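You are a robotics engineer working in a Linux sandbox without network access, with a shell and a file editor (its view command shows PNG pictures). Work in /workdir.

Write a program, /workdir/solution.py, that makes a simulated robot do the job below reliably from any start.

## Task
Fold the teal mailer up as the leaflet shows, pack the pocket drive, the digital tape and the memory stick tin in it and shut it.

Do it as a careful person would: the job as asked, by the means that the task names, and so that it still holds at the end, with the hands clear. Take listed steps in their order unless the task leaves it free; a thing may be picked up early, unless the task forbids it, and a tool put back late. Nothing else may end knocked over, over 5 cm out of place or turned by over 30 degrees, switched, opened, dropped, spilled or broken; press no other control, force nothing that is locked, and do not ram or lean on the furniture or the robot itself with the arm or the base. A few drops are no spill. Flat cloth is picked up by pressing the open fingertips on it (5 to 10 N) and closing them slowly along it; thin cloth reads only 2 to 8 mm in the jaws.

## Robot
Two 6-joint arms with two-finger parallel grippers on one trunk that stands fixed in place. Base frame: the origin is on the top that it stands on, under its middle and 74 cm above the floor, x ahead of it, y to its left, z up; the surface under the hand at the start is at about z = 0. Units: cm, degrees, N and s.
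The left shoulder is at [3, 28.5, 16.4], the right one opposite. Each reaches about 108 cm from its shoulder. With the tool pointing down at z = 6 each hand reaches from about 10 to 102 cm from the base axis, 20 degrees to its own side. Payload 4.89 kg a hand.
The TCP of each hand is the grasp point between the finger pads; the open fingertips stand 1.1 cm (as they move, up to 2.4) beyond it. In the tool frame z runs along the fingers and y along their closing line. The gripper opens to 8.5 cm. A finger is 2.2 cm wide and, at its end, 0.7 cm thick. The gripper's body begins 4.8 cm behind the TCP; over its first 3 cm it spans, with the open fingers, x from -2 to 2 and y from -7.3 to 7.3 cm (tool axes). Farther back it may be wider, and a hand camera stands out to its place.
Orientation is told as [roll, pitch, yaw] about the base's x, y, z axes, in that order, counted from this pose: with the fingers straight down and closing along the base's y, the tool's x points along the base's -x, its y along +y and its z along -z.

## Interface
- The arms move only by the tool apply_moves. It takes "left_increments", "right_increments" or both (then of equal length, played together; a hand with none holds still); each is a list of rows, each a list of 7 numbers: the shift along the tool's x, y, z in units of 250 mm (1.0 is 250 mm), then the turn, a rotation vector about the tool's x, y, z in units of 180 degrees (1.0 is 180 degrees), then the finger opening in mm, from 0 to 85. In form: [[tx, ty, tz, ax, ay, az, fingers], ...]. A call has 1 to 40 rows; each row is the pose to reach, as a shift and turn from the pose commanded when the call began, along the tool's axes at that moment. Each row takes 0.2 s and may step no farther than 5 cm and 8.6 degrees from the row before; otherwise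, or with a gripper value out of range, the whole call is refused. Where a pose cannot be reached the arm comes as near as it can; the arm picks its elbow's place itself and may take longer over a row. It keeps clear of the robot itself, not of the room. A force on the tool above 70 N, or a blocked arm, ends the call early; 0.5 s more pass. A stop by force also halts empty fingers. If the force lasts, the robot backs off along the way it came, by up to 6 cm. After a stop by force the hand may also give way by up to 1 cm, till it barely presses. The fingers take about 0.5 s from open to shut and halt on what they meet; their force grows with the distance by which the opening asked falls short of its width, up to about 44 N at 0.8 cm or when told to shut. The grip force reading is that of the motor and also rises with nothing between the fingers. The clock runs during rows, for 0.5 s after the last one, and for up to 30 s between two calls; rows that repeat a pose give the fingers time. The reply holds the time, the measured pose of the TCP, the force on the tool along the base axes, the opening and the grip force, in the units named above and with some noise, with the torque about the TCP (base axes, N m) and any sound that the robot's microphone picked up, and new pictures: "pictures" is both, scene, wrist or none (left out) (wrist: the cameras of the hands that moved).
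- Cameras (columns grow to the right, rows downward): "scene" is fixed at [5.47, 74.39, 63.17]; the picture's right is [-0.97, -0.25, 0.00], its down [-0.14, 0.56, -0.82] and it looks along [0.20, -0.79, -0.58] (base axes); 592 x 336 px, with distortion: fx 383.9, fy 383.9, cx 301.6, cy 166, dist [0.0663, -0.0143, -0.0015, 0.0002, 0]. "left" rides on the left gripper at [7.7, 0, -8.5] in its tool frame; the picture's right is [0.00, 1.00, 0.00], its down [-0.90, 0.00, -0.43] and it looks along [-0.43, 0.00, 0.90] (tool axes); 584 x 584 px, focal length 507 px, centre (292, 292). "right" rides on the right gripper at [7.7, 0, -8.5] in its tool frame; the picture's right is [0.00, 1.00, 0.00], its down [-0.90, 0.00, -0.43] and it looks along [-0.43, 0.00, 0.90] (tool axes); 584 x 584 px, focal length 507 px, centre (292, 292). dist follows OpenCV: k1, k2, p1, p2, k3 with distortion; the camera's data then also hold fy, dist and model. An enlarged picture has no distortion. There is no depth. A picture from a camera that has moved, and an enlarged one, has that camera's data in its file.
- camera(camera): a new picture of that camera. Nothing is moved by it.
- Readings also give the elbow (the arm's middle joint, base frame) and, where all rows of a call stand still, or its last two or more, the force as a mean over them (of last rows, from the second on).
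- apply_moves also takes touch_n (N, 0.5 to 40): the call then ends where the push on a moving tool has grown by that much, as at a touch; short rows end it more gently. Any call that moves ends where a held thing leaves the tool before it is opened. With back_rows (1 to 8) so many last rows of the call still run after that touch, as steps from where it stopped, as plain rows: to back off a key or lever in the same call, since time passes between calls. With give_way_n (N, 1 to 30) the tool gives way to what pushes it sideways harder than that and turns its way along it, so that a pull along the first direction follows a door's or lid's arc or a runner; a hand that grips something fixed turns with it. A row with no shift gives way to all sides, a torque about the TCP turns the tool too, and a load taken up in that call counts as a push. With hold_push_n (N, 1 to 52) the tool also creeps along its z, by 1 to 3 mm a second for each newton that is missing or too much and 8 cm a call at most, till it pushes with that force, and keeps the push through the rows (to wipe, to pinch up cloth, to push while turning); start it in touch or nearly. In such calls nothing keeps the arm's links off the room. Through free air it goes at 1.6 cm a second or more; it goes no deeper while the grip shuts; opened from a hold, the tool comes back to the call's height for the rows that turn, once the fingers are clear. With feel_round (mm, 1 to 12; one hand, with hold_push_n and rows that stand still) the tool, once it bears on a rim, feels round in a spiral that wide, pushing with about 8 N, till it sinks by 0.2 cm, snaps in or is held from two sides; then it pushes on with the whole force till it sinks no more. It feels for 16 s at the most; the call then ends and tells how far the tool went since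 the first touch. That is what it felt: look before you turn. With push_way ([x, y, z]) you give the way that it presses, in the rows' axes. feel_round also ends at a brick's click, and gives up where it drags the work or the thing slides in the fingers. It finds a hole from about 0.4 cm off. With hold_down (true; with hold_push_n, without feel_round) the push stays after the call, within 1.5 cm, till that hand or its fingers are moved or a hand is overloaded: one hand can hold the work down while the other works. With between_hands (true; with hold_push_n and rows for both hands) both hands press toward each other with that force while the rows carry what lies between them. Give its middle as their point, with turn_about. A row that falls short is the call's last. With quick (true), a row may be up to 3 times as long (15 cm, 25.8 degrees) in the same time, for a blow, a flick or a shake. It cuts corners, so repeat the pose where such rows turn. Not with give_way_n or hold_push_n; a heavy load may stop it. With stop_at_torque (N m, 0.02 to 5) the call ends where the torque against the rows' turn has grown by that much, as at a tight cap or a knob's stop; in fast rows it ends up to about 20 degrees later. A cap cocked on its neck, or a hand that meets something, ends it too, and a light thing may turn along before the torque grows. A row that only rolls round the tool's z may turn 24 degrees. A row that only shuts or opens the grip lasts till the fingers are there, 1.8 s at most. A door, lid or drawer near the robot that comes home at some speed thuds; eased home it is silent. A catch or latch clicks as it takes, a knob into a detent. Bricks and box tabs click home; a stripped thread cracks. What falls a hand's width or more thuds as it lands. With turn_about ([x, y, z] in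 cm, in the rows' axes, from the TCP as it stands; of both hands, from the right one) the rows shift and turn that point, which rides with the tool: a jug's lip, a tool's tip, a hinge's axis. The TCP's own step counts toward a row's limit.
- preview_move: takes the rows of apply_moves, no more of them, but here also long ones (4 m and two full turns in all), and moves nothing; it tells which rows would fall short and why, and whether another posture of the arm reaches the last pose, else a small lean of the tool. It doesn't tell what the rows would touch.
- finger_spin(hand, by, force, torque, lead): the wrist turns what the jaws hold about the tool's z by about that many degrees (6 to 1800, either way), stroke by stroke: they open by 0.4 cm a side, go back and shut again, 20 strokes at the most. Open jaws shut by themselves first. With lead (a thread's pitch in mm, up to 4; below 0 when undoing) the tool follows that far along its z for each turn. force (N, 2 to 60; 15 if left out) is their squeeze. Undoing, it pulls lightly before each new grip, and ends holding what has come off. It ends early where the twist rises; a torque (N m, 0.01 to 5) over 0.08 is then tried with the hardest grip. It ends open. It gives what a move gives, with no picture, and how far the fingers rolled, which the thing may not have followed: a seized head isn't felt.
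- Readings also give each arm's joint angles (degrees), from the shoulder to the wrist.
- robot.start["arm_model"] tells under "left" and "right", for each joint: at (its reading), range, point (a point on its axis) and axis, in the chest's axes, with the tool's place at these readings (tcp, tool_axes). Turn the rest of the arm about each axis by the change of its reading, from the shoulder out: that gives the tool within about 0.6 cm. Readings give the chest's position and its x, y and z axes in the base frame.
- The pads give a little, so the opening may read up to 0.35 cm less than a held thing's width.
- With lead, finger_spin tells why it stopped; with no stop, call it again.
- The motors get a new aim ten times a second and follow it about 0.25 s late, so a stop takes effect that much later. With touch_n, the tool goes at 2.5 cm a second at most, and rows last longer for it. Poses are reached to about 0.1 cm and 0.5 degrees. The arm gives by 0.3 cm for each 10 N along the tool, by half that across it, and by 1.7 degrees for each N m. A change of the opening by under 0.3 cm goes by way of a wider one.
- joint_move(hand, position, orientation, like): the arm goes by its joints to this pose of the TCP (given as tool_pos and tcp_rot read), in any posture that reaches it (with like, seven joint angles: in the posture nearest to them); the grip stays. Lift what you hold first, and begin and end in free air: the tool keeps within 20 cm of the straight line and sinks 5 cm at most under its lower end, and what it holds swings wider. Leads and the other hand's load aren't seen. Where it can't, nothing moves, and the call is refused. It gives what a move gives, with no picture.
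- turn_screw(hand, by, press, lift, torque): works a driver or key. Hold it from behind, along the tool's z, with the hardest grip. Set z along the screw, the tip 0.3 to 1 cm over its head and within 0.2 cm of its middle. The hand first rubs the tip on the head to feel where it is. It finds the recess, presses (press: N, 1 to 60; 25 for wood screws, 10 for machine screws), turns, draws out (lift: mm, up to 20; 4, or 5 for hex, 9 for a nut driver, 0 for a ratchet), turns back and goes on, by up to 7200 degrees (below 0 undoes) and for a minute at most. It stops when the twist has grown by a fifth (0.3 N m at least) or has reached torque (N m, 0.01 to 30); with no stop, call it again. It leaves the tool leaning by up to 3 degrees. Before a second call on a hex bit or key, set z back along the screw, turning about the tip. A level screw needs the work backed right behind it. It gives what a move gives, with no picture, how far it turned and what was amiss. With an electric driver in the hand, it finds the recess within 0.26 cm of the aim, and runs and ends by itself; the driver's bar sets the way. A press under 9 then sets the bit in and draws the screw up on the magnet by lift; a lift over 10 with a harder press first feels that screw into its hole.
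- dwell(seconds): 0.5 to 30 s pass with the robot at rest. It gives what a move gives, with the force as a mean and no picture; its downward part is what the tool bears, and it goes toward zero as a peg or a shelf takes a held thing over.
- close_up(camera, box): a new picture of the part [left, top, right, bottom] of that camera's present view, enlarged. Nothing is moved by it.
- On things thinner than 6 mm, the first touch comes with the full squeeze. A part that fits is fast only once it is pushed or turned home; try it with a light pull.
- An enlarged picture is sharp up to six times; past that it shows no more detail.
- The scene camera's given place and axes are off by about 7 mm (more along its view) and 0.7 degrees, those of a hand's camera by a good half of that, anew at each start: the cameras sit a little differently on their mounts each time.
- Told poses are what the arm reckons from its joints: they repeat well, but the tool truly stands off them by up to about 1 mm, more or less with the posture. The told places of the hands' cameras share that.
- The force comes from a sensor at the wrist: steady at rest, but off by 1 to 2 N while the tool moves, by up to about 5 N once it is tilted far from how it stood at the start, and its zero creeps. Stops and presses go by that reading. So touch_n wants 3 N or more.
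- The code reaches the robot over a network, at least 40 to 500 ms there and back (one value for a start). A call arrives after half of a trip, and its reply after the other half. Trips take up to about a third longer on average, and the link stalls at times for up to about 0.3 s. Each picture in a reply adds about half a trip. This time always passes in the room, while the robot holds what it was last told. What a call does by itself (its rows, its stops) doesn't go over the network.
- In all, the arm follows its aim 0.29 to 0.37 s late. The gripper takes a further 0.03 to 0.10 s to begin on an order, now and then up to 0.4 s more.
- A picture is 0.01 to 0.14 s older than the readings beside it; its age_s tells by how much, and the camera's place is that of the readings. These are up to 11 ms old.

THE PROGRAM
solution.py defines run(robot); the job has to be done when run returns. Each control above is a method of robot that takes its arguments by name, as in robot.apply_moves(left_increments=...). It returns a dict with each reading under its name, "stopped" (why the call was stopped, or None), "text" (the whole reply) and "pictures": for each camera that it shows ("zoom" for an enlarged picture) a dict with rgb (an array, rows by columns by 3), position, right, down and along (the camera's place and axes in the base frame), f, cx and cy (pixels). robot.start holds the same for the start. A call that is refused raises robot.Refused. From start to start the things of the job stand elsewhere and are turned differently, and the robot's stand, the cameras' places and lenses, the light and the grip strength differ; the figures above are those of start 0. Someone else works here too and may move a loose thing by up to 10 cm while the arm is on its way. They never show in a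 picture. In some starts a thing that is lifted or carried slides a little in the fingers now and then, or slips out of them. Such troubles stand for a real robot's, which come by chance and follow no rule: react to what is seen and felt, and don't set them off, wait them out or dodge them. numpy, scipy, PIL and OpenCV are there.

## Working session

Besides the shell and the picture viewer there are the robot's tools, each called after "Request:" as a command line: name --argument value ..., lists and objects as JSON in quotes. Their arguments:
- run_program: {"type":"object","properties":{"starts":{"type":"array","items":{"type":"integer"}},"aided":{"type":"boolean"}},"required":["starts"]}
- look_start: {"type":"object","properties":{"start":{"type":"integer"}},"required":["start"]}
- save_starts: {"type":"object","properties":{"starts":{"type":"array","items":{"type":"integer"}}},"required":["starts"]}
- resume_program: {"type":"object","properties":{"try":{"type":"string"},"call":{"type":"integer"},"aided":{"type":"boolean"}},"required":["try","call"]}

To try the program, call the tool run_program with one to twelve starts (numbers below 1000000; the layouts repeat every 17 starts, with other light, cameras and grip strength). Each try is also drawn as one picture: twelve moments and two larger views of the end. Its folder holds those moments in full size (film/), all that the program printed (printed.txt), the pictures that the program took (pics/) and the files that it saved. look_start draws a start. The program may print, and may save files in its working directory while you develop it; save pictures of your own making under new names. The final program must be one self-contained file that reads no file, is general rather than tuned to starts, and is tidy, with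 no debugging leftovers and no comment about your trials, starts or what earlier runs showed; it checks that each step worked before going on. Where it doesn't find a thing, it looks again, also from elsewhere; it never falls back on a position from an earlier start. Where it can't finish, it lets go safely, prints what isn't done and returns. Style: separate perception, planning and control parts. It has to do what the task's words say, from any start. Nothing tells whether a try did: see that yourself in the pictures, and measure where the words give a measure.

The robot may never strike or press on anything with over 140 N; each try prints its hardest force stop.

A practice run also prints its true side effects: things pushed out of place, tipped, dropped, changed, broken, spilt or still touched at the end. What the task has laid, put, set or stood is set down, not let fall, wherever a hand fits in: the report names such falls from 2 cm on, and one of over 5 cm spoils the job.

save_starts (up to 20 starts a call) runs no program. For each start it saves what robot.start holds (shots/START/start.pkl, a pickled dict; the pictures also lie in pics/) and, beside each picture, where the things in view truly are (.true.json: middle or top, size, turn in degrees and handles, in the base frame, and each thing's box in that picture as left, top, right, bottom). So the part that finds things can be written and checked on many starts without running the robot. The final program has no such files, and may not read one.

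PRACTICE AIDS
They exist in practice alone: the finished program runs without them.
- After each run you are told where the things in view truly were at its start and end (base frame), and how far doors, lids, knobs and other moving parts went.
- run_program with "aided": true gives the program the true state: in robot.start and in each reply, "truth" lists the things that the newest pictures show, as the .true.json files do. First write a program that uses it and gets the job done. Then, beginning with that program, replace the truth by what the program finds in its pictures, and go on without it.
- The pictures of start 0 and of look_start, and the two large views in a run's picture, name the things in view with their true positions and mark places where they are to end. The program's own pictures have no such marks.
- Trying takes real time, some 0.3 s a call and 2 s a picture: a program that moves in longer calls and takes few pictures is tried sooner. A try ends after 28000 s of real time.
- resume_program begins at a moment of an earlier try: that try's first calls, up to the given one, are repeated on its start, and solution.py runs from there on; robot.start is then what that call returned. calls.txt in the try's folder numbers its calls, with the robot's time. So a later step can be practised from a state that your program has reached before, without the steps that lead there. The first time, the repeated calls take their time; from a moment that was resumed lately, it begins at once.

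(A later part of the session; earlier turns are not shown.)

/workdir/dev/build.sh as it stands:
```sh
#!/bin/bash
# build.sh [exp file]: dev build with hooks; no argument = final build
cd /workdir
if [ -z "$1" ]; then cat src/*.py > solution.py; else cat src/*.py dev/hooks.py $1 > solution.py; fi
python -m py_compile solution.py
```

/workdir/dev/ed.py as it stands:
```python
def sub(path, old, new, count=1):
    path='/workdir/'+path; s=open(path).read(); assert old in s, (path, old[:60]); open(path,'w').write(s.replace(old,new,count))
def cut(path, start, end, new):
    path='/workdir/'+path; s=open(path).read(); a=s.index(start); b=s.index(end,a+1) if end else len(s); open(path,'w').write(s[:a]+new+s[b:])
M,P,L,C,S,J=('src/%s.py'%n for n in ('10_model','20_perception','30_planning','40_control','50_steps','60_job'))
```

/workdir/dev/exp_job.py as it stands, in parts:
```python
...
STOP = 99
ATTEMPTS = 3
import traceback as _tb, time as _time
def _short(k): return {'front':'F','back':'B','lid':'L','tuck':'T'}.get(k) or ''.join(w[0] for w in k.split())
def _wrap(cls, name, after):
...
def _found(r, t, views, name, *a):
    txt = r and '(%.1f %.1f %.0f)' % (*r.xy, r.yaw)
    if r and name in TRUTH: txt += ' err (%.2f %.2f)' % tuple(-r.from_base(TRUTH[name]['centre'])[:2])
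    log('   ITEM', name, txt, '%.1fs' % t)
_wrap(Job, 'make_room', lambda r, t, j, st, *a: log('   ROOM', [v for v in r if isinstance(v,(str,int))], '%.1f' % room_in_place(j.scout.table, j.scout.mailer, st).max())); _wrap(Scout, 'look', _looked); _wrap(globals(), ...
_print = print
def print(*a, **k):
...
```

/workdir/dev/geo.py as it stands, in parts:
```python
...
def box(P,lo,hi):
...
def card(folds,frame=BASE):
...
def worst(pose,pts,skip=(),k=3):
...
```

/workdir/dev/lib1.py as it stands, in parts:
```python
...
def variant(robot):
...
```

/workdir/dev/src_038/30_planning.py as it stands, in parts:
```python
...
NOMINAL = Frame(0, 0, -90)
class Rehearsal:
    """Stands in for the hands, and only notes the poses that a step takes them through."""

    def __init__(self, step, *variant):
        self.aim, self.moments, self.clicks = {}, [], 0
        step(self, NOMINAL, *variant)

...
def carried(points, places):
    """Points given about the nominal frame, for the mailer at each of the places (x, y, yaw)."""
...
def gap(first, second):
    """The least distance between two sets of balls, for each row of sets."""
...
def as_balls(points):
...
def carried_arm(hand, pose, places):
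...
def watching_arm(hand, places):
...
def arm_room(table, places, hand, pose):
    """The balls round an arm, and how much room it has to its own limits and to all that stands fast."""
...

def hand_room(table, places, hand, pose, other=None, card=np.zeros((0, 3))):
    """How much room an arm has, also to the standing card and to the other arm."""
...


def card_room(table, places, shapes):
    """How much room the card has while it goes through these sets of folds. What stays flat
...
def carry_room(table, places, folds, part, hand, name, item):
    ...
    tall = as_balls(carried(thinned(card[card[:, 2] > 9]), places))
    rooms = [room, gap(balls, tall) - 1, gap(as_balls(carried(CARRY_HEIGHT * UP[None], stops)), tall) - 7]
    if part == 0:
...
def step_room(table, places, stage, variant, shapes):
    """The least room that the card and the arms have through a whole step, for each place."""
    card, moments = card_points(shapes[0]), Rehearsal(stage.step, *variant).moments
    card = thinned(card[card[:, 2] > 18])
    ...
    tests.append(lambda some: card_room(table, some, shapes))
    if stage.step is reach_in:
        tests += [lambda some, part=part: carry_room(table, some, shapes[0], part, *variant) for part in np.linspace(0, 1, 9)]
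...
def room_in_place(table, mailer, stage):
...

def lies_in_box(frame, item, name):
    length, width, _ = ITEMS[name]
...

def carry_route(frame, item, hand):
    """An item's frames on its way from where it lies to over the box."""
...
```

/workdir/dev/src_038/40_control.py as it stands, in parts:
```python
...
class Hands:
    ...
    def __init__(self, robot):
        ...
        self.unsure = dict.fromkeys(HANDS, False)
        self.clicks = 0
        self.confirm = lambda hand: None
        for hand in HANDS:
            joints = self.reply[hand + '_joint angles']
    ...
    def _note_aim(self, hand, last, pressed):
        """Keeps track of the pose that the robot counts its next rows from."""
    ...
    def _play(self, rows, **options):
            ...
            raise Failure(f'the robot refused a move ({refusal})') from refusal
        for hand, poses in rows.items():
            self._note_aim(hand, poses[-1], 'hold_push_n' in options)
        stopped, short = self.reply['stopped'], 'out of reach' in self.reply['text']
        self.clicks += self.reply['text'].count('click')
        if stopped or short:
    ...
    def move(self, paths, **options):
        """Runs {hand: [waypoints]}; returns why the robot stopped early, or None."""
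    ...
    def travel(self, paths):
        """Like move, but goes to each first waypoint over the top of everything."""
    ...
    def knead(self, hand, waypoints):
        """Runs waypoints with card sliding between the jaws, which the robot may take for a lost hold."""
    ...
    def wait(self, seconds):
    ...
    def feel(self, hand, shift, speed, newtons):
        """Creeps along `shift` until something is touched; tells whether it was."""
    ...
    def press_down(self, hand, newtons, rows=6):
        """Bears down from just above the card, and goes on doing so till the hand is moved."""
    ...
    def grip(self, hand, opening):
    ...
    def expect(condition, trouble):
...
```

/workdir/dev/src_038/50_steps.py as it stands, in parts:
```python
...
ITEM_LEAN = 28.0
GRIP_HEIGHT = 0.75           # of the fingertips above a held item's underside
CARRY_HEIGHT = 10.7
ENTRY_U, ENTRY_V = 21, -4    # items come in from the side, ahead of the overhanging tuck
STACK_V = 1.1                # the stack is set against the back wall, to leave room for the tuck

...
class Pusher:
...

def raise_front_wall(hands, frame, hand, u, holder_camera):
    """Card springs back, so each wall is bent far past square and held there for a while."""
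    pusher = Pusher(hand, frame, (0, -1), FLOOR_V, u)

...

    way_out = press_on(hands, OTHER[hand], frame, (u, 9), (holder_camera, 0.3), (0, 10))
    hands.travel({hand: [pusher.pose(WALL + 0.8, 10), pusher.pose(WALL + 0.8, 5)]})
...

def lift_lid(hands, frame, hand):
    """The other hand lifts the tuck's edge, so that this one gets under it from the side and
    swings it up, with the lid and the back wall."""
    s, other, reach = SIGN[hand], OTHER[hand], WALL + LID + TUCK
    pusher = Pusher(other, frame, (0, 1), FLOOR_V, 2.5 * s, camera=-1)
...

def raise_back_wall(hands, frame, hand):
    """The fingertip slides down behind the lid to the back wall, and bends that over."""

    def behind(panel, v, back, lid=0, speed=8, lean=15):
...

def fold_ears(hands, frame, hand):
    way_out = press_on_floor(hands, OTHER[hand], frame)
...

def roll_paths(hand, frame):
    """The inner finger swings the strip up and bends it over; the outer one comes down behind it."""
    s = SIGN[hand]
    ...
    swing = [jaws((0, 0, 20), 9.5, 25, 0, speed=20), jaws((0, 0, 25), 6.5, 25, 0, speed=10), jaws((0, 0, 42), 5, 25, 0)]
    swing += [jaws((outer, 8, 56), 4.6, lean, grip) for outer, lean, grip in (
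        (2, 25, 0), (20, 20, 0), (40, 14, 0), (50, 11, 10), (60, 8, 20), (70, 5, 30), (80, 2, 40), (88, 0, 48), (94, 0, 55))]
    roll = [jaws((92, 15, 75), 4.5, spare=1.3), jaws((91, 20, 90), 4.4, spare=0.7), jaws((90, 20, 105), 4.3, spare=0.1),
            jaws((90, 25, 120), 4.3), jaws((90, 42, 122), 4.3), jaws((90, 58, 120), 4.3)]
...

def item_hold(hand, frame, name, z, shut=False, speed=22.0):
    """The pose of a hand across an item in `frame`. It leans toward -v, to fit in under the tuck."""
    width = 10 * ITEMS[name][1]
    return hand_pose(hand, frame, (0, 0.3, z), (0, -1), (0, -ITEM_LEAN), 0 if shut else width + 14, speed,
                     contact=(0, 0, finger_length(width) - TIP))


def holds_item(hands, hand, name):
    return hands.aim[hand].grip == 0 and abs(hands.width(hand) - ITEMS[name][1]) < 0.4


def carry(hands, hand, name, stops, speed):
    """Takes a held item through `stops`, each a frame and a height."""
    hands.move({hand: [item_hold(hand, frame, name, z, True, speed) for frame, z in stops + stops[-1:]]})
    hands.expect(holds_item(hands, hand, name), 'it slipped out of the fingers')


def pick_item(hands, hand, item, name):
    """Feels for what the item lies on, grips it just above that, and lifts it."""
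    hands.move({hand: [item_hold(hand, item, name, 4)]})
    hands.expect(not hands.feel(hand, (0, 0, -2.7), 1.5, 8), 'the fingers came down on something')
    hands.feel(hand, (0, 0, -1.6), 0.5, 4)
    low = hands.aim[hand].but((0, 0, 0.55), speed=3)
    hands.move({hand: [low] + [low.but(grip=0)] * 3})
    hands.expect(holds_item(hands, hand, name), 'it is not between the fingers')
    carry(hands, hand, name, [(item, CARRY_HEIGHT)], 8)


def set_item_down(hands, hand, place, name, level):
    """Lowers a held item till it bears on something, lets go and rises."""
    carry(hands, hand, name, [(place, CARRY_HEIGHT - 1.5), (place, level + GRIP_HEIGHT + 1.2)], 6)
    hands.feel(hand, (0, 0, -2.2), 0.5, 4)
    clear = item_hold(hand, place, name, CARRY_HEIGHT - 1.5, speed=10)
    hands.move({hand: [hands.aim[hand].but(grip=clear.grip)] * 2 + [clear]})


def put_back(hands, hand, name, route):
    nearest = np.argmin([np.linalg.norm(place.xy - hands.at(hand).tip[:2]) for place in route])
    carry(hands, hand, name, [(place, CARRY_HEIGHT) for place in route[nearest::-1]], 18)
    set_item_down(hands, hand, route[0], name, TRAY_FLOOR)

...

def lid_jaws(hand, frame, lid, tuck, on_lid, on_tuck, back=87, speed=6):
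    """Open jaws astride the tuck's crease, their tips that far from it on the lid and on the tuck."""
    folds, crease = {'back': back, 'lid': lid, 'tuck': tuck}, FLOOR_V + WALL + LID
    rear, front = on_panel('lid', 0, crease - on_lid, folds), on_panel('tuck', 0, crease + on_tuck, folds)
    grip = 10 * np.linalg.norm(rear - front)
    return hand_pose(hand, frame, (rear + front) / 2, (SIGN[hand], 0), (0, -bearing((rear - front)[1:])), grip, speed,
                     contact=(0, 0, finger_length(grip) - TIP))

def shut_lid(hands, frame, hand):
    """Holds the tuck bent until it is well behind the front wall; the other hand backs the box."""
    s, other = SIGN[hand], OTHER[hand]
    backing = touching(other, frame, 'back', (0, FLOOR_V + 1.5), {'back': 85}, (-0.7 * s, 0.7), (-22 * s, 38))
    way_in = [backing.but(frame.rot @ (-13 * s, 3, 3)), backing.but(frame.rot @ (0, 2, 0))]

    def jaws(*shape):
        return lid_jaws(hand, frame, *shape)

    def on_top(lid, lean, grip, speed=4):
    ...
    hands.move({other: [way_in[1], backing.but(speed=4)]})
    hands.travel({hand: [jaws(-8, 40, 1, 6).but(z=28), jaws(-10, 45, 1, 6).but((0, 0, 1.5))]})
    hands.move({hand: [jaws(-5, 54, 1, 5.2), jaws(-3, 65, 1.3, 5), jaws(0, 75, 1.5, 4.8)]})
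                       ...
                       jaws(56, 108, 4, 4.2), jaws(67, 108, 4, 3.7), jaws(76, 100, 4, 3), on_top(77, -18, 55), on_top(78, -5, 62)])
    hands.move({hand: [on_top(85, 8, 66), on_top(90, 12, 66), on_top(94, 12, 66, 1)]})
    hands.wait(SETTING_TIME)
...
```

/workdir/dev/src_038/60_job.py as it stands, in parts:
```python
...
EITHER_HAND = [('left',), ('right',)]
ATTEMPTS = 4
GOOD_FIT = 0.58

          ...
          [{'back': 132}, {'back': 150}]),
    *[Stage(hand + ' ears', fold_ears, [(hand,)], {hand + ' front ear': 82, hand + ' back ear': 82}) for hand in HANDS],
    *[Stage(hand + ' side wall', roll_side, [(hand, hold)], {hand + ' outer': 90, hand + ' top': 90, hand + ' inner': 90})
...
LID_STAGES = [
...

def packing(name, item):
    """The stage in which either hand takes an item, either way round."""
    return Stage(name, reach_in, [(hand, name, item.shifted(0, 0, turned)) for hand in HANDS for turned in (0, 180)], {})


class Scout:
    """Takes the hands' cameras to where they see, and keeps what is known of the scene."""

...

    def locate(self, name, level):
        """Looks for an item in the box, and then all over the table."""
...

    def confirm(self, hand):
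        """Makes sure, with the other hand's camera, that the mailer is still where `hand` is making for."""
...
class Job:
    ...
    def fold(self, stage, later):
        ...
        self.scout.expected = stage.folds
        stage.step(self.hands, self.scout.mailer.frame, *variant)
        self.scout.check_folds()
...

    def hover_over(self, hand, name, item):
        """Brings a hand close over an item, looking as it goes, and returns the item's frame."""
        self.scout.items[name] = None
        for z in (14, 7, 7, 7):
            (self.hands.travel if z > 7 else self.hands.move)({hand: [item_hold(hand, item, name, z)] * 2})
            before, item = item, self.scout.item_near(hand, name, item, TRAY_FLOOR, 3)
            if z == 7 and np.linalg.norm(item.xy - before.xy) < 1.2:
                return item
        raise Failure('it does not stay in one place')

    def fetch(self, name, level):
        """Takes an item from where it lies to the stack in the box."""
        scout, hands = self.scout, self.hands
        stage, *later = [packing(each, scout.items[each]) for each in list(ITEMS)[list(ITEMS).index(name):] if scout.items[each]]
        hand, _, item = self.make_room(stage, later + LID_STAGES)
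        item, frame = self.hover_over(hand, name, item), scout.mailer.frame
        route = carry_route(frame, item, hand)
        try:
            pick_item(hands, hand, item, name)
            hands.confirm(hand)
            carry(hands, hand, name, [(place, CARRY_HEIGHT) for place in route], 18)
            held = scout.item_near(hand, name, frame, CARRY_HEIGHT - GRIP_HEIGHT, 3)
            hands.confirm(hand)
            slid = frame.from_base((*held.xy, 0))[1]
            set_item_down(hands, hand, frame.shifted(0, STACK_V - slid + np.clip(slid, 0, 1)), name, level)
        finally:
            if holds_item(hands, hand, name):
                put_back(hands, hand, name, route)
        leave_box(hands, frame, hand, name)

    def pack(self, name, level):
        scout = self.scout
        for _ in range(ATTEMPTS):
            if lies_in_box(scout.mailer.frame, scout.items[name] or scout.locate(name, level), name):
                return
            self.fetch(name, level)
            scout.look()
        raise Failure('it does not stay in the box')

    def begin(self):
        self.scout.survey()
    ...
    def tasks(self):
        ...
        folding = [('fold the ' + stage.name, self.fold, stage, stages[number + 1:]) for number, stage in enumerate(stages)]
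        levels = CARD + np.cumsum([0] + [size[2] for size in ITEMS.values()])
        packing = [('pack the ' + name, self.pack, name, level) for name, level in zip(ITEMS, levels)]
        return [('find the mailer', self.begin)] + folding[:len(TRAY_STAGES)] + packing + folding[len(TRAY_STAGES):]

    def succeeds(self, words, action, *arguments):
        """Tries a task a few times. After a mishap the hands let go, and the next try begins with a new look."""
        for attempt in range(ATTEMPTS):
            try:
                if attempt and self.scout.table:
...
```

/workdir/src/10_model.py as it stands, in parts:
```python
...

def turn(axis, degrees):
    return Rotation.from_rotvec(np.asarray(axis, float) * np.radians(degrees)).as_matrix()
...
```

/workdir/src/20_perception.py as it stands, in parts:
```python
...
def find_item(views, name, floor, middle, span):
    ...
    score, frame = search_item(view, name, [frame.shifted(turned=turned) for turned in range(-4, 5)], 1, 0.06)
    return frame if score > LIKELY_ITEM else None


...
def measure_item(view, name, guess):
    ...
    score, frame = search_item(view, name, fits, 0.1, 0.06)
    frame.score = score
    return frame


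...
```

```bash
cd /workdir && python - <<'E'
import sys; sys.path.insert(0,'dev')
from ed import *
sub(P,"""    frame.score = score
    return frame
""","""    return frame if score > LIKELY_ITEM else None
""")
# steps take the mailer
sub(S,'''def raise_front_wall(hands, frame, hand, u, holder_camera):
    """Card springs back, so each wall is bent far past square and held there for a while."""
    pusher = Pusher(hand, frame, (0, -1), FLOOR_V, u)''','''def raise_front_wall(hands, mailer, hand, u, holder_camera):
    """Card springs back, so each wall is bent far past square and held there for a while."""
    pusher = Pusher(hand, mailer.frame, (0, -1), FLOOR_V, u)''')
sub(S,"press_on(hands, OTHER[hand], frame, (u, 9)","press_on(hands, OTHER[hand], mailer.frame, (u, 9)")
sub(S,"def lift_lid(hands, frame, hand):","def lift_lid(hands, mailer, hand):")
sub(S,"    s, other, reach = SIGN[hand], OTHER[hand], WALL + LID + TUCK","    frame, s, other, reach = mailer.frame, SIGN[hand], OTHER[hand], WALL + LID + TUCK")
sub(S,'''def raise_back_wall(hands, frame, hand):
    """The fingertip slides down behind the lid to the back wall, and bends that over."""
''','''def raise_back_wall(hands, mailer, hand):
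    """The fingertip slides down behind the lid to the back wall, and bends that over."""
    frame = mailer.frame
''')
cut(S,"def fold_ears(","def roll_paths(",'''def squaring_path(hand, frame, wall):
    """Bending the ears leaves their wall leaning outward, and then they stand in the way of the
    side walls. This pushes it upright: the front wall directly, the back wall by the lid's wing."""
    s = SIGN[hand]
    if wall == 'front':
        push = touching(hand, frame, wall, (7.5 * s, -FLOOR_V - 5), {wall: 91}, (0, -1), (10 * s, -10), 4)
        way = [(4, -3.5, 5), (0, -2.5, 0)]
    else:
        push = touching(hand, frame, hand + ' wing', (13.3 * s, 19.5), {wall: 90, 'lid': 5, hand + ' wing': 5},
                        heading(-30) * (s, 1), (43 * s, 15), 4)
        way = [(6, -2, -3), (6, 4.5, 0), (0, 4.5, 0)]
    way = [push.but(frame.rot @ shift) for shift in way]
    return way + [push] * 3 + way[::-1]


def fold_ears(hands, mailer, hand, last):
    way_out = press_on_floor(hands, OTHER[hand], mailer.frame)
    for wall, go in (('back', hands.travel), ('front', hands.move)):
        bend, leave = ear_paths(hand, mailer.frame, wall)
        go({hand: bend})
        hands.wait(SETTING_TIME)
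        hands.move({hand: leave + (squaring_path(hand, mailer.frame, wall) if last else [])})
    hands.move({OTHER[hand]: way_out})


''')
sub(S,'''def roll_paths(hand, frame):
    """The inner finger swings the strip up and bends it over; the outer one comes down behind it."""''','''def roll_paths(hand, frame, bend):
    """The inner finger swings up the strip, which is bent by `bend` already, and bends it over;
    the outer one comes down behind it."""''')
sub(S,"swing += [jaws((outer, 8, 56), 4.6, lean, grip)","swing += [jaws((outer, 8, bend - 8), 4.6, lean, grip)")
cut(S,"    roll = [jaws((92, 15, 75)","def item_hold(",'''    roll = [jaws(folds, 4.35, spare=spare) for folds, spare in (
        ((92, 15, 75), 1.3), ((91, 20, 90), 0.7), ((90, 20, 105), 0.1), ((90, 25, 120), 0), ((90, 42, 122), 0), ((90, 58, 120), 0))
        if sum(folds) > 94 + bend]
    return swing, roll


def roll_side(hands, mailer, hand, hold):
    """Stands the outer wall up, rolls the inner one over the ears and presses its tabs home."""
    frame, reach = mailer.frame, WALL + WALL_TOP + INNER_WALL
    pusher = Pusher(hand, frame, (SIGN[hand], 0), FLOOR_U, -0.8)
    bend = sum(mailer.folds.get(f'{hand} {panel}', 0) for panel in ('top', 'inner'))
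    over = side_hold(hand, frame, 9.5, 28, -2.5, 12)
    beside = side_hold(hand, frame, 11, 28, -5).but(frame.rot @ (6 * SIGN[hand], 0, 0))
    way_out = hold(hands, OTHER[hand], frame)
    if bend < 150:
        hands.travel({hand: [pusher.pose(reach + 0.8, 6)]})
        if bend < 60:
            lift_edge(hands, pusher, reach, INNER_WALL, 70)
        swing, roll = roll_paths(hand, frame, np.clip(bend, 64, 110))
        hands.move({hand: [pusher.pose(reach + 0.6, 7, 15)] + swing})
        hands.knead(hand, roll + [side_hold(hand, frame, 2.4, 14, speed=4)])
    else:
        hands.travel({hand: [beside, over]})
    for _ in range(3):
        for opening in (7, 14):
            hands.knead(hand, [side_hold(hand, frame, 1.3, hands.aim[hand].grip, speed=4)])
            hands.expect(hands.grip(hand, opening) > 0.8, 'the side wall is not between the fingers')
            hands.knead(hand, [side_hold(hand, frame, -0.1, opening, speed=1)])
            hands.press_down(hand, 36 if hands.clicks else 44, 10)
        if hands.clicks:
            break
    hands.move({hand: [side_hold(hand, frame, 1.6, 14, speed=4), over, beside]})
    hands.move({OTHER[hand]: way_out})
    hands.expect(hands.clicks, 'the tabs did not click home')


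''')
cut(S,"def item_hold(","def lid_jaws(",'''def item_hold(hand, frame, name, z, shut=False, speed=22.0):
    """The pose of a hand across an item in `frame`. It leans toward -v, to fit in under the tuck."""
    width = 10 * ITEMS[name][1]
    return hand_pose(hand, frame, (0, 0.1, z), (0, -1), (0, -ITEM_LEAN), 0 if shut else width + 14, speed,
                     contact=(0, 0, finger_length(width) - TIP))


def holds_item(hands, hand, name):
    return hands.aim[hand].grip == 0 and abs(hands.width(hand) - ITEMS[name][1]) < 0.4


def carry(hands, hand, name, stops, speed):
    """Takes a held item through `stops`, each a frame and a height."""
    hands.move({hand: [item_hold(hand, frame, name, z, True, speed) for frame, z in stops + stops[-1:]]})
    hands.expect(holds_item(hands, hand, name), 'it slipped out of the fingers')


def grip_item(hands, hand, item, name):
    """Feels for what the item lies on, and grips it just above that."""
    up = item.rot[:, 2]
    hands.move({hand: [item_hold(hand, item, name, 3.5, speed=12)]})
    hands.expect(not hands.feel(hand, -2.4 * up, 1.5, 8), 'the fingers came down on something')
    hands.feel(hand, -1.6 * up, 0.5, 4)
    low = hands.aim[hand].but(0.45 * up, speed=3)
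    hands.move({hand: [low] + [low.but(grip=0)] * 3})
    hands.expect(holds_item(hands, hand, name), 'it is not between the fingers')


def set_item_down(hands, hand, place, name, level):
    """Lowers a held item till it bears on something, lets go and rises."""
    carry(hands, hand, name, [(place, CARRY_HEIGHT - 1.5), (place, min(level + 4.5, CARRY_HEIGHT - 2))], 8)
    if not hands.feel(hand, (level + 1.8 - hands.aim[hand].tip[2]) * UP, 1.5, 6):
        hands.feel(hand, -2.4 * UP, 0.6, 4)
    clear = item_hold(hand, place, name, CARRY_HEIGHT - 1.5, speed=10)
    hands.move({hand: [hands.aim[hand].but(grip=clear.grip)] * 2 + [clear]})


def put_back(hands, hand, name, route, level):
    nearest = np.argmin([np.linalg.norm(place.xy - hands.at(hand).tip[:2]) for place in route])
    carry(hands, hand, name, [(place, CARRY_HEIGHT) for place in route[nearest::-1]], 18)
    set_item_down(hands, hand, route[0], name, level)


def way_out_of_box(hand, frame, name):
    return [item_hold(hand, frame.shifted(part * SIGN[hand] * ENTRY_U, part * ENTRY_V), name, CARRY_HEIGHT) for part in (0, 0.8)]


def stack_item(hands, mailer, hand, name, _):
    set_item_down(hands, hand, mailer.frame.shifted(0, STACK_V), name, stack_level(name))
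    hands.move({hand: way_out_of_box(hand, mailer.frame, name)})


def withdraw(hands, frame):
    """Lets go of the card, and takes each hand up and away from the lid; the one that holds the box down goes last."""
    for hand in (hands.working, OTHER[hands.working]):
        pose, is_open = hands.at(hand), hands.width(hand) > 0.1
        u, v, z = frame.from_base(pose.tip)
        loose = pose.but(grip=is_open * max(pose.grip, 28))
        free = pose.but(z=max(z + 1, 6), grip=is_open * max(pose.grip, 60), speed=8)
        raised = free.but(z=max(z + 2, CARRY_HEIGHT), speed=10)
        if z < 25:
            hands.knead(hand, [loose, free, free, raised, raised.but(frame.rot @ (3 * np.sign(u), 3 * np.sign(v - FLOOR_V), 1))])


def fold_wing(hands, mailer, hand):
    frame, s, name = mailer.frame, SIGN[hand], hand + ' wing'

    def at(fold, speed=8):
        folds = {'back': 89, 'lid': -np.interp(fold, (90, 150), (0, 8)), name: fold}
        lean = (s * np.interp(fold, (0, 90, 160), (35, 30, 10)), -np.interp(fold, (0, 90, 160), (-20, 10, 32)))
        return touching(hand, frame, name, (s * (WING_U + 5.0), FLOOR_V + WALL + 5.3), folds,
                        heading(np.interp(fold, (0, 160), (20, -70))) * (s, 1), lean, speed)

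    way_out = hold_side(hands, OTHER[hand], frame)
    hands.travel({hand: [at(-30).but(frame.rot @ (s * 6, 0, 0))]})
    hands.move({hand: [at(fold) for fold in (-30, 0, 20, 40, 60, 80, 100, 120, 140, 150, 158)]})
    hands.wait(SETTING_TIME)
    hands.move({hand: [at(fold, 10) for fold in (140, 120, 100, 80, 60)] + [at(60).but(frame.rot @ (s * 6, -4, 0))]})
    hands.move({OTHER[hand]: way_out})


def crease_tuck(hands, mailer, hand):
    """Bends the tuck by its edge, and only briefly: its spring against the front wall is to keep the lid shut."""
    folds = mailer.folds

    def edge(part, above=0.0, speed=4):
        tuck = folds['tuck'] + part * (108 - folds['tuck'])
        point = on_panel('tuck', 0, FLOOR_V + WALL + LID + TUCK, {**folds, 'lid': folds['lid'] + 3 * part, 'tuck': tuck})
        return hand_pose(hand, mailer.frame, point + (0, np.interp(tuck, (60, 95), (0, 0.3)), above), (0, -1), (0, -12), speed=speed)

    way_out = hold_side(hands, OTHER[hand], mailer.frame)
    hands.travel({hand: [edge(0, 4, 22), edge(0, 0.3, 8)]})
    hands.move({hand: [edge(part) for part in np.linspace(0.13, 1, 7)]})
    hands.move({hand: [edge(part, 0.5, 8) for part in (0.75, 0.5, 0.25)] + [edge(0.25, 4, 10)]})
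    hands.move({OTHER[hand]: way_out})


''')
sub(S,"def lid_jaws(hand, frame, lid, tuck, on_lid, on_tuck, back=87, speed=6):","def lid_jaws(hand, frame, lid, tuck, on_lid, on_tuck):")
sub(S,"{'back': back, 'lid': lid, 'tuck': tuck}, FLOOR_V","{'back': 87, 'lid': lid, 'tuck': tuck}, FLOOR_V")
sub(S,"(0, -bearing((rear - front)[1:])), grip, speed,","(0, -bearing((rear - front)[1:])), grip, 6,")
sub(S,"def shut_lid(hands, frame, hand):","def shut_lid(hands, mailer, hand):")
sub(S,"    s, other = SIGN[hand], OTHER[hand]\n    backing","    frame, s, other = mailer.frame, SIGN[hand], OTHER[hand]\n    ajar = mailer.folds['back'] + mailer.folds['lid'] - 87\n    backing")
sub(S,'''    def jaws(*shape):
        return lid_jaws(hand, frame, *shape)
''','''    def jaws(lid, *shape):
        return lid_jaws(hand, frame, lid + ajar * max(1 - lid / 56, 0), *shape)
''')
cut(S,"    hands.travel({hand: [jaws(-8, 40","    hands.move({hand: [on_top(85",'''    if ajar < 56:
        hands.travel({hand: [jaws(-8, 40, 1, 6).but(z=28), jaws(-10, 45, 1, 6).but((0, 0, 1.5))]})
        hands.move({hand: [jaws(-5, 54, 1, 5.2), jaws(-3, 65, 1.3, 5), jaws(0, 75, 1.5, 4.8)]})
        hands.knead(hand, [jaws(2, 90, 2, 4.5), jaws(5, 108, 2.5, 4.5), jaws(20, 108, 3, 4.5), jaws(40, 108, 3.5, 4.5),
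                           jaws(56, 108, 4, 4.2), jaws(67, 108, 4, 3.7), jaws(76, 100, 4, 3), on_top(77, -18, 55), on_top(78, -5, 62)])
    else:
        hands.travel({hand: [on_top(56, -5, 62, 15)]})
''')
sub(S,"GRIP_HEIGHT = 0.75           # of the fingertips above a held item's underside\n","")
sub(S,"STACK_V = 1.1 ","STACK_V = 0.9 ")
sub(M,"def turn(axis",'''def stack_level(name):
    """The height of an item's underside in the box."""
    return CARD + sum(size[2] for size in list(ITEMS.values())[:list(ITEMS).index(name)])


def turn(axis''')
# control
sub(C,"        self.clicks = 0\n","        self.clicks = 0\n        self.working = HANDS[0]\n")
sub(C,"""        for hand, poses in rows.items():
            self._note_aim(hand, poses[-1], 'hold_push_n' in options)
""","""        for hand, poses in rows.items():
            self._note_aim(hand, poses[-1], 'hold_push_n' in options)
            self.working = hand
""")
# planning
sub(L,'''    def __init__(self, step, *variant):
        self.aim, self.moments, self.clicks = {}, [], 0
        step(self, NOMINAL, *variant)''','''    def __init__(self, step, folds, variant):
        self.aim, self.moments, self.clicks = {}, [], 1
        step(self, Mailer(NOMINAL, folds), *variant)''')
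sub(L,"Rehearsal(stage.step, *variant)","Rehearsal(stage.step, shapes[0], variant)")
cut(L,"def hand_room(","def card_room(",'''def arms_gap(first, second):
    wary = np.outer(np.arange(first.shape[1]) >= WRIST_BALL, (0, 0, 0, 1.4))
    return gap(first + wary, second + wary)


def hand_room(table, places, hand, pose, other=None, card=np.zeros((0, 3))):
    """How much room an arm has, also to the standing card and to the other arm."""
    balls, room = arm_room(table, places, hand, pose)
    other_arm = carried_arm(OTHER[hand], other, places) if other else watching_arm(OTHER[hand], places)
    return np.min([room, gap(balls[:, WRIST_BALL + 1:], as_balls(carried(card, places))),
                   arms_gap(balls, other_arm[0]) + (1 if other else 0)], 0)


''')
sub(L,"    rooms = [room, gap(balls, tall) - 1, gap(as_balls(carried(CARRY_HEIGHT * UP[None], stops)), tall) - 7]",
"    rooms = [room, arms_gap(balls, watching_arm(OTHER[hand], places)[0]), gap(balls, tall) - 1,\n             gap(as_balls(carried(CARRY_HEIGHT * UP[None], stops)), tall) - 7]")
sub(L,"    if stage.step is reach_in:","    if stage.step is stack_item and variant[-1]:")
cut(L,"def lies_in_box(","def carry_route(",'''def lies_in_box(frame, item):
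    return np.all(np.abs(frame.from_base(item.origin)[:2]) < (FLOOR_U - 2, FLOOR_V - 2))


def needs_reseating(frame, item, name):
    """Whether an item in the box lies in the way of the tuck, and the fingers can get round it."""
    length, width, _ = ITEMS[name]
    corners = frame.from_base(item.to_base([(u, v, 0) for u, v in rectangle(-width / 2, width / 2, -length / 2, length / 2)]))
    return corners[:, 1].min() < 2.5 * CARD - FLOOR_V and np.abs(corners[:, 0]).max() < 5


''')
# job
sub(J,"[(hand,)], {hand + ' front ear': 82, hand + ' back ear': 82}) for hand in HANDS],","[(hand, hand == HANDS[-1])], {hand + ' front ear': 82, hand + ' back ear': 82})\n      for hand in HANDS],")
cut(J,"def packing(","class Scout:",'''def packing(name, item):
    """The stage in which either hand fetches an item, either way round; without one it is in the box already."""
    ways_round = [item, item.shifted(turned=180)] if item else [None]
    return Stage(name, stack_item, list(itertools.product(HANDS, [name], ways_round)), {})


''')
cut(J,"    def locate(","    def confirm(",'''    def locate(self, name):
        """Looks for an item in the box, and then all over the table."""
        item = find_item(self.views, name, stack_level(name), self.mailer.frame.xy, 7)
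        self.items[name] = item or find_item(self.sweep()[:4], name, TRAY_FLOOR, (35, 0), 42)
        self.hands.expect(self.items[name], 'it is nowhere to be seen')
        if not item:
            self.look()
        return self.items[name]

''')
sub(J,"stage.step(self.hands, self.scout.mailer.frame, *variant)","stage.step(self.hands, self.scout.seen, *variant)")
cut(J,"    def hover_over(","    def begin(",'''    def hover_over(self, hand, name, item):
        """Brings a hand close over an item, and returns the item's frame as it is seen from there."""
        for go in (self.hands.travel, *[self.hands.move] * ATTEMPTS):
            go({hand: [item_hold(hand, item, name, 6.5)] * 2})
            before, item = item, measure_item(self.scout.view(hand), name, item)
            self.hands.expect(item, 'it is not where it was seen')
            if np.linalg.norm(item.origin - before.origin) < 1.2:
                return item
        raise Failure('it does not stay in one place')

    def reach_for(self, name, item):
        """Takes a hand to an item. Returns that hand, the item's frame and its route to the middle of the box."""
        scout = self.scout
        if lies_in_box(scout.mailer.frame, item):
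            stage, frame = packing(name, None), scout.mailer.frame
            hand, item = HANDS[room_in_place(scout.table, scout.mailer, stage).argmax()], item.same_way_round(frame)
            self.hands.travel({hand: way_out_of_box(hand, frame, name)[::-1]})
            return hand, item, [Frame(*item.xy, item.yaw), frame]
        later = [packing(each, scout.items[each]) for each in list(ITEMS)[list(ITEMS).index(name) + 1:] if scout.items[each]]
        hand, _, item = self.make_room(packing(name, item), later + LID_STAGES)
        item = self.hover_over(hand, name, item)
        return hand, item, carry_route(scout.mailer.frame, item, hand)

    def fetch(self, name, item):
        hands = self.hands
        hand, item, route = self.reach_for(name, item)
        try:
            grip_item(hands, hand, item, name)
            carry(hands, hand, name, [(route[0], CARRY_HEIGHT)], 8)
            hands.confirm(hand)
            carry(hands, hand, name, [(place, CARRY_HEIGHT) for place in route], 18)
            hands.confirm(hand)
            stack_item(hands, self.scout.mailer, hand, name, item)
        finally:
            if holds_item(hands, hand, name):
                put_back(hands, hand, name, route, item.z)

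    def pack(self, name):
        scout = self.scout
        for _ in range(ATTEMPTS):
            item = scout.items[name] or scout.locate(name)
            if lies_in_box(scout.mailer.frame, item) and not needs_reseating(scout.mailer.frame, item, name):
                return
            scout.items[name] = None
            self.fetch(name, item)
            scout.look()
        raise Failure('it does not stay in the box')

''')
cut(J,"        levels = CARD","        return [('find the","        packing = [('pack the ' + name, self.pack, name) for name in ITEMS]\n")
sub(J,"        for attempt in range(ATTEMPTS):\n            try:","        for attempt in range(TASK_ATTEMPTS):\n            try:")
sub(J,"ATTEMPTS = 4\n","ATTEMPTS, TASK_ATTEMPTS = 4, 7\n")
sub('dev/exp_job.py',"ATTEMPTS = 3\n","ATTEMPTS = 3; TASK_ATTEMPTS = 4\n")
sub('dev/exp_job.py',"txt = r and '(%.1f %.1f %.0f)' % (*r.xy, r.yaw)","txt = r and '(%.1f %.1f %.1f) %.0f t%.0f' % (*r.origin, r.yaw, np.linalg.norm(r.lean))")
sub('dev/exp_job.py',"_wrap(globals(), 'find_item', _found)","_wrap(globals(), 'find_item', _found); _wrap(globals(), 'measure_item', _found)")
E
dev/build.sh dev/exp_job.py; cat > tmp/t3.py <<'E'
import sys; sys.path.insert(0,'dev')
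from geo import *
f0={'front':80,'back':82,'tuck':31,**{f'{h} {w} ear':83 for h in HANDS for w in('front','back')}}
for wall in('back','front'):
    f=dict(f0)
    if wall=='back': f['right front ear']=-22
    path=ear_paths('right',NOMINAL,wall)[1][-1:]+squaring_path('right',NOMINAL,wall)+(ear_paths('right',NOMINAL,'front')[0][:1] if wall=='back' else [])
    k=4 if wall=='back' else 3
    for i,(a,b) in enumerate(zip(path,path[1:])):
        if i+1==k: f.update({'back':90,'lid':5,'right wing':5} if wall=='back' else {'front':91})
        if i+1==k+3: f.update({'lid':0,'right wing':0})
        for t in(0.5,1): p=a.toward(b,t); print(wall,i,NOMINAL.from_base(p.tip),round(p.yaw),worst(p,card(f,NOMINAL),k=2))
E
python tmp/t3.py
```

```text
back 0 [18.2   3.72  9.77] 58 right wing/pad 4.67; right back ear/pad 7.98
back 0 [19.39  4.44 10.55] 60 right wing/pad 4.81; right back ear/pad 9.39
back 1 [19.39  7.69 12.05] 60 right wing/pad 3.46; lid/pad 9.64
back 1 [19.39 10.94 13.55] 60 right wing/pad 4.45; lid/pad 10.05
back 2 [16.39 10.94 13.55] 60 right wing/backing 2.31; lid/pad 7.21
back 2 [13.39 10.94 13.55] 60 right wing/backing 1.35; lid/pad 4.6
back 3 [13.39  8.69 13.55] 60 right wing/backing 2.16; lid/pad 4.84
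back 3 [13.39  6.44 13.55] 60 right wing/backing 0.07; lid/pad 3.77
back 4 [13.39  6.44 13.55] 60 right wing/backing 0.07; lid/pad 3.77
back 4 [13.39  6.44 13.55] 60 right wing/backing 0.07; lid/pad 3.77
back 5 [13.39  6.44 13.55] 60 right wing/backing 0.07; lid/pad 3.77
back 5 [13.39  6.44 13.55] 60 right wing/backing 0.07; lid/pad 3.77
back 6 [13.39  8.69 13.55] 60 right wing/backing 1.13; lid/pad 4.47
back 6 [13.39 10.94 13.55] 60 right wing/links 3.12; lid/backing 5.94
back 7 [16.39 10.94 13.55] 60 right wing/backing 3.94; lid/pad 8.22
back 7 [19.39 10.94 13.55] 60 right wing/backing 5.82; lid/pad 10.79
back 8 [19.39  7.69 12.05] 60 right wing/pad 3.81; lid/pad 9.77
back 8 [19.39  4.44 10.55] 60 right wing/pad 4.0; right inner/pad 9.39
back 9 [16.4  -3.63 10.27] 30 right wing/body 5.41; right front ear/pad 6.49
back 9 [ 13.4 -11.7  10. ] 0 right front ear/pad 3.78; front/pad 5.19
front 0 [14.25 -6.9   9.59] 0 right front ear/pad 4.43; front/backing 4.56
front 0 [ 11.5  -10.8   10.17] 0 front/pad 4.15; right front ear/pad 4.37
front 1 [  9.5  -10.3    7.67] 0 front/pad 1.82; right front ear/pad 1.96
front 1 [ 7.5  -9.8   5.17] 0 front/pad 1.47; right front ear/pad 1.82
front 2 [ 7.5  -8.55  5.17] 0 front/pad 1.26; right front ear/backing 1.77
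front 2 [ 7.5  -7.3   5.17] 0 front/pad 0.01; right front ear/backing 0.7
front 3 [ 7.5  -7.3   5.17] 0 front/pad 0.01; right front ear/backing 0.7
front 3 [ 7.5  -7.3   5.17] 0 front/pad 0.01; right front ear/backing 0.7
front 4 [ 7.5  -7.3   5.17] 0 front/pad 0.01; right front ear/backing 0.7
front 4 [ 7.5  -7.3   5.17] 0 front/pad 0.01; right front ear/backing 0.7
front 5 [ 7.5  -8.55  5.17] 0 front/pad 1.26; right front ear/backing 1.77
front 5 [ 7.5  -9.8   5.17] 0 front/pad 2.51; right front ear/pad 2.82
front 6 [  9.5  -10.3    7.67] 0 front/pad 3.1; right front ear/pad 3.15
front 6 [ 11.5  -10.8   10.17] 0 front/pad 4.95; right front ear/pad 5.11
```

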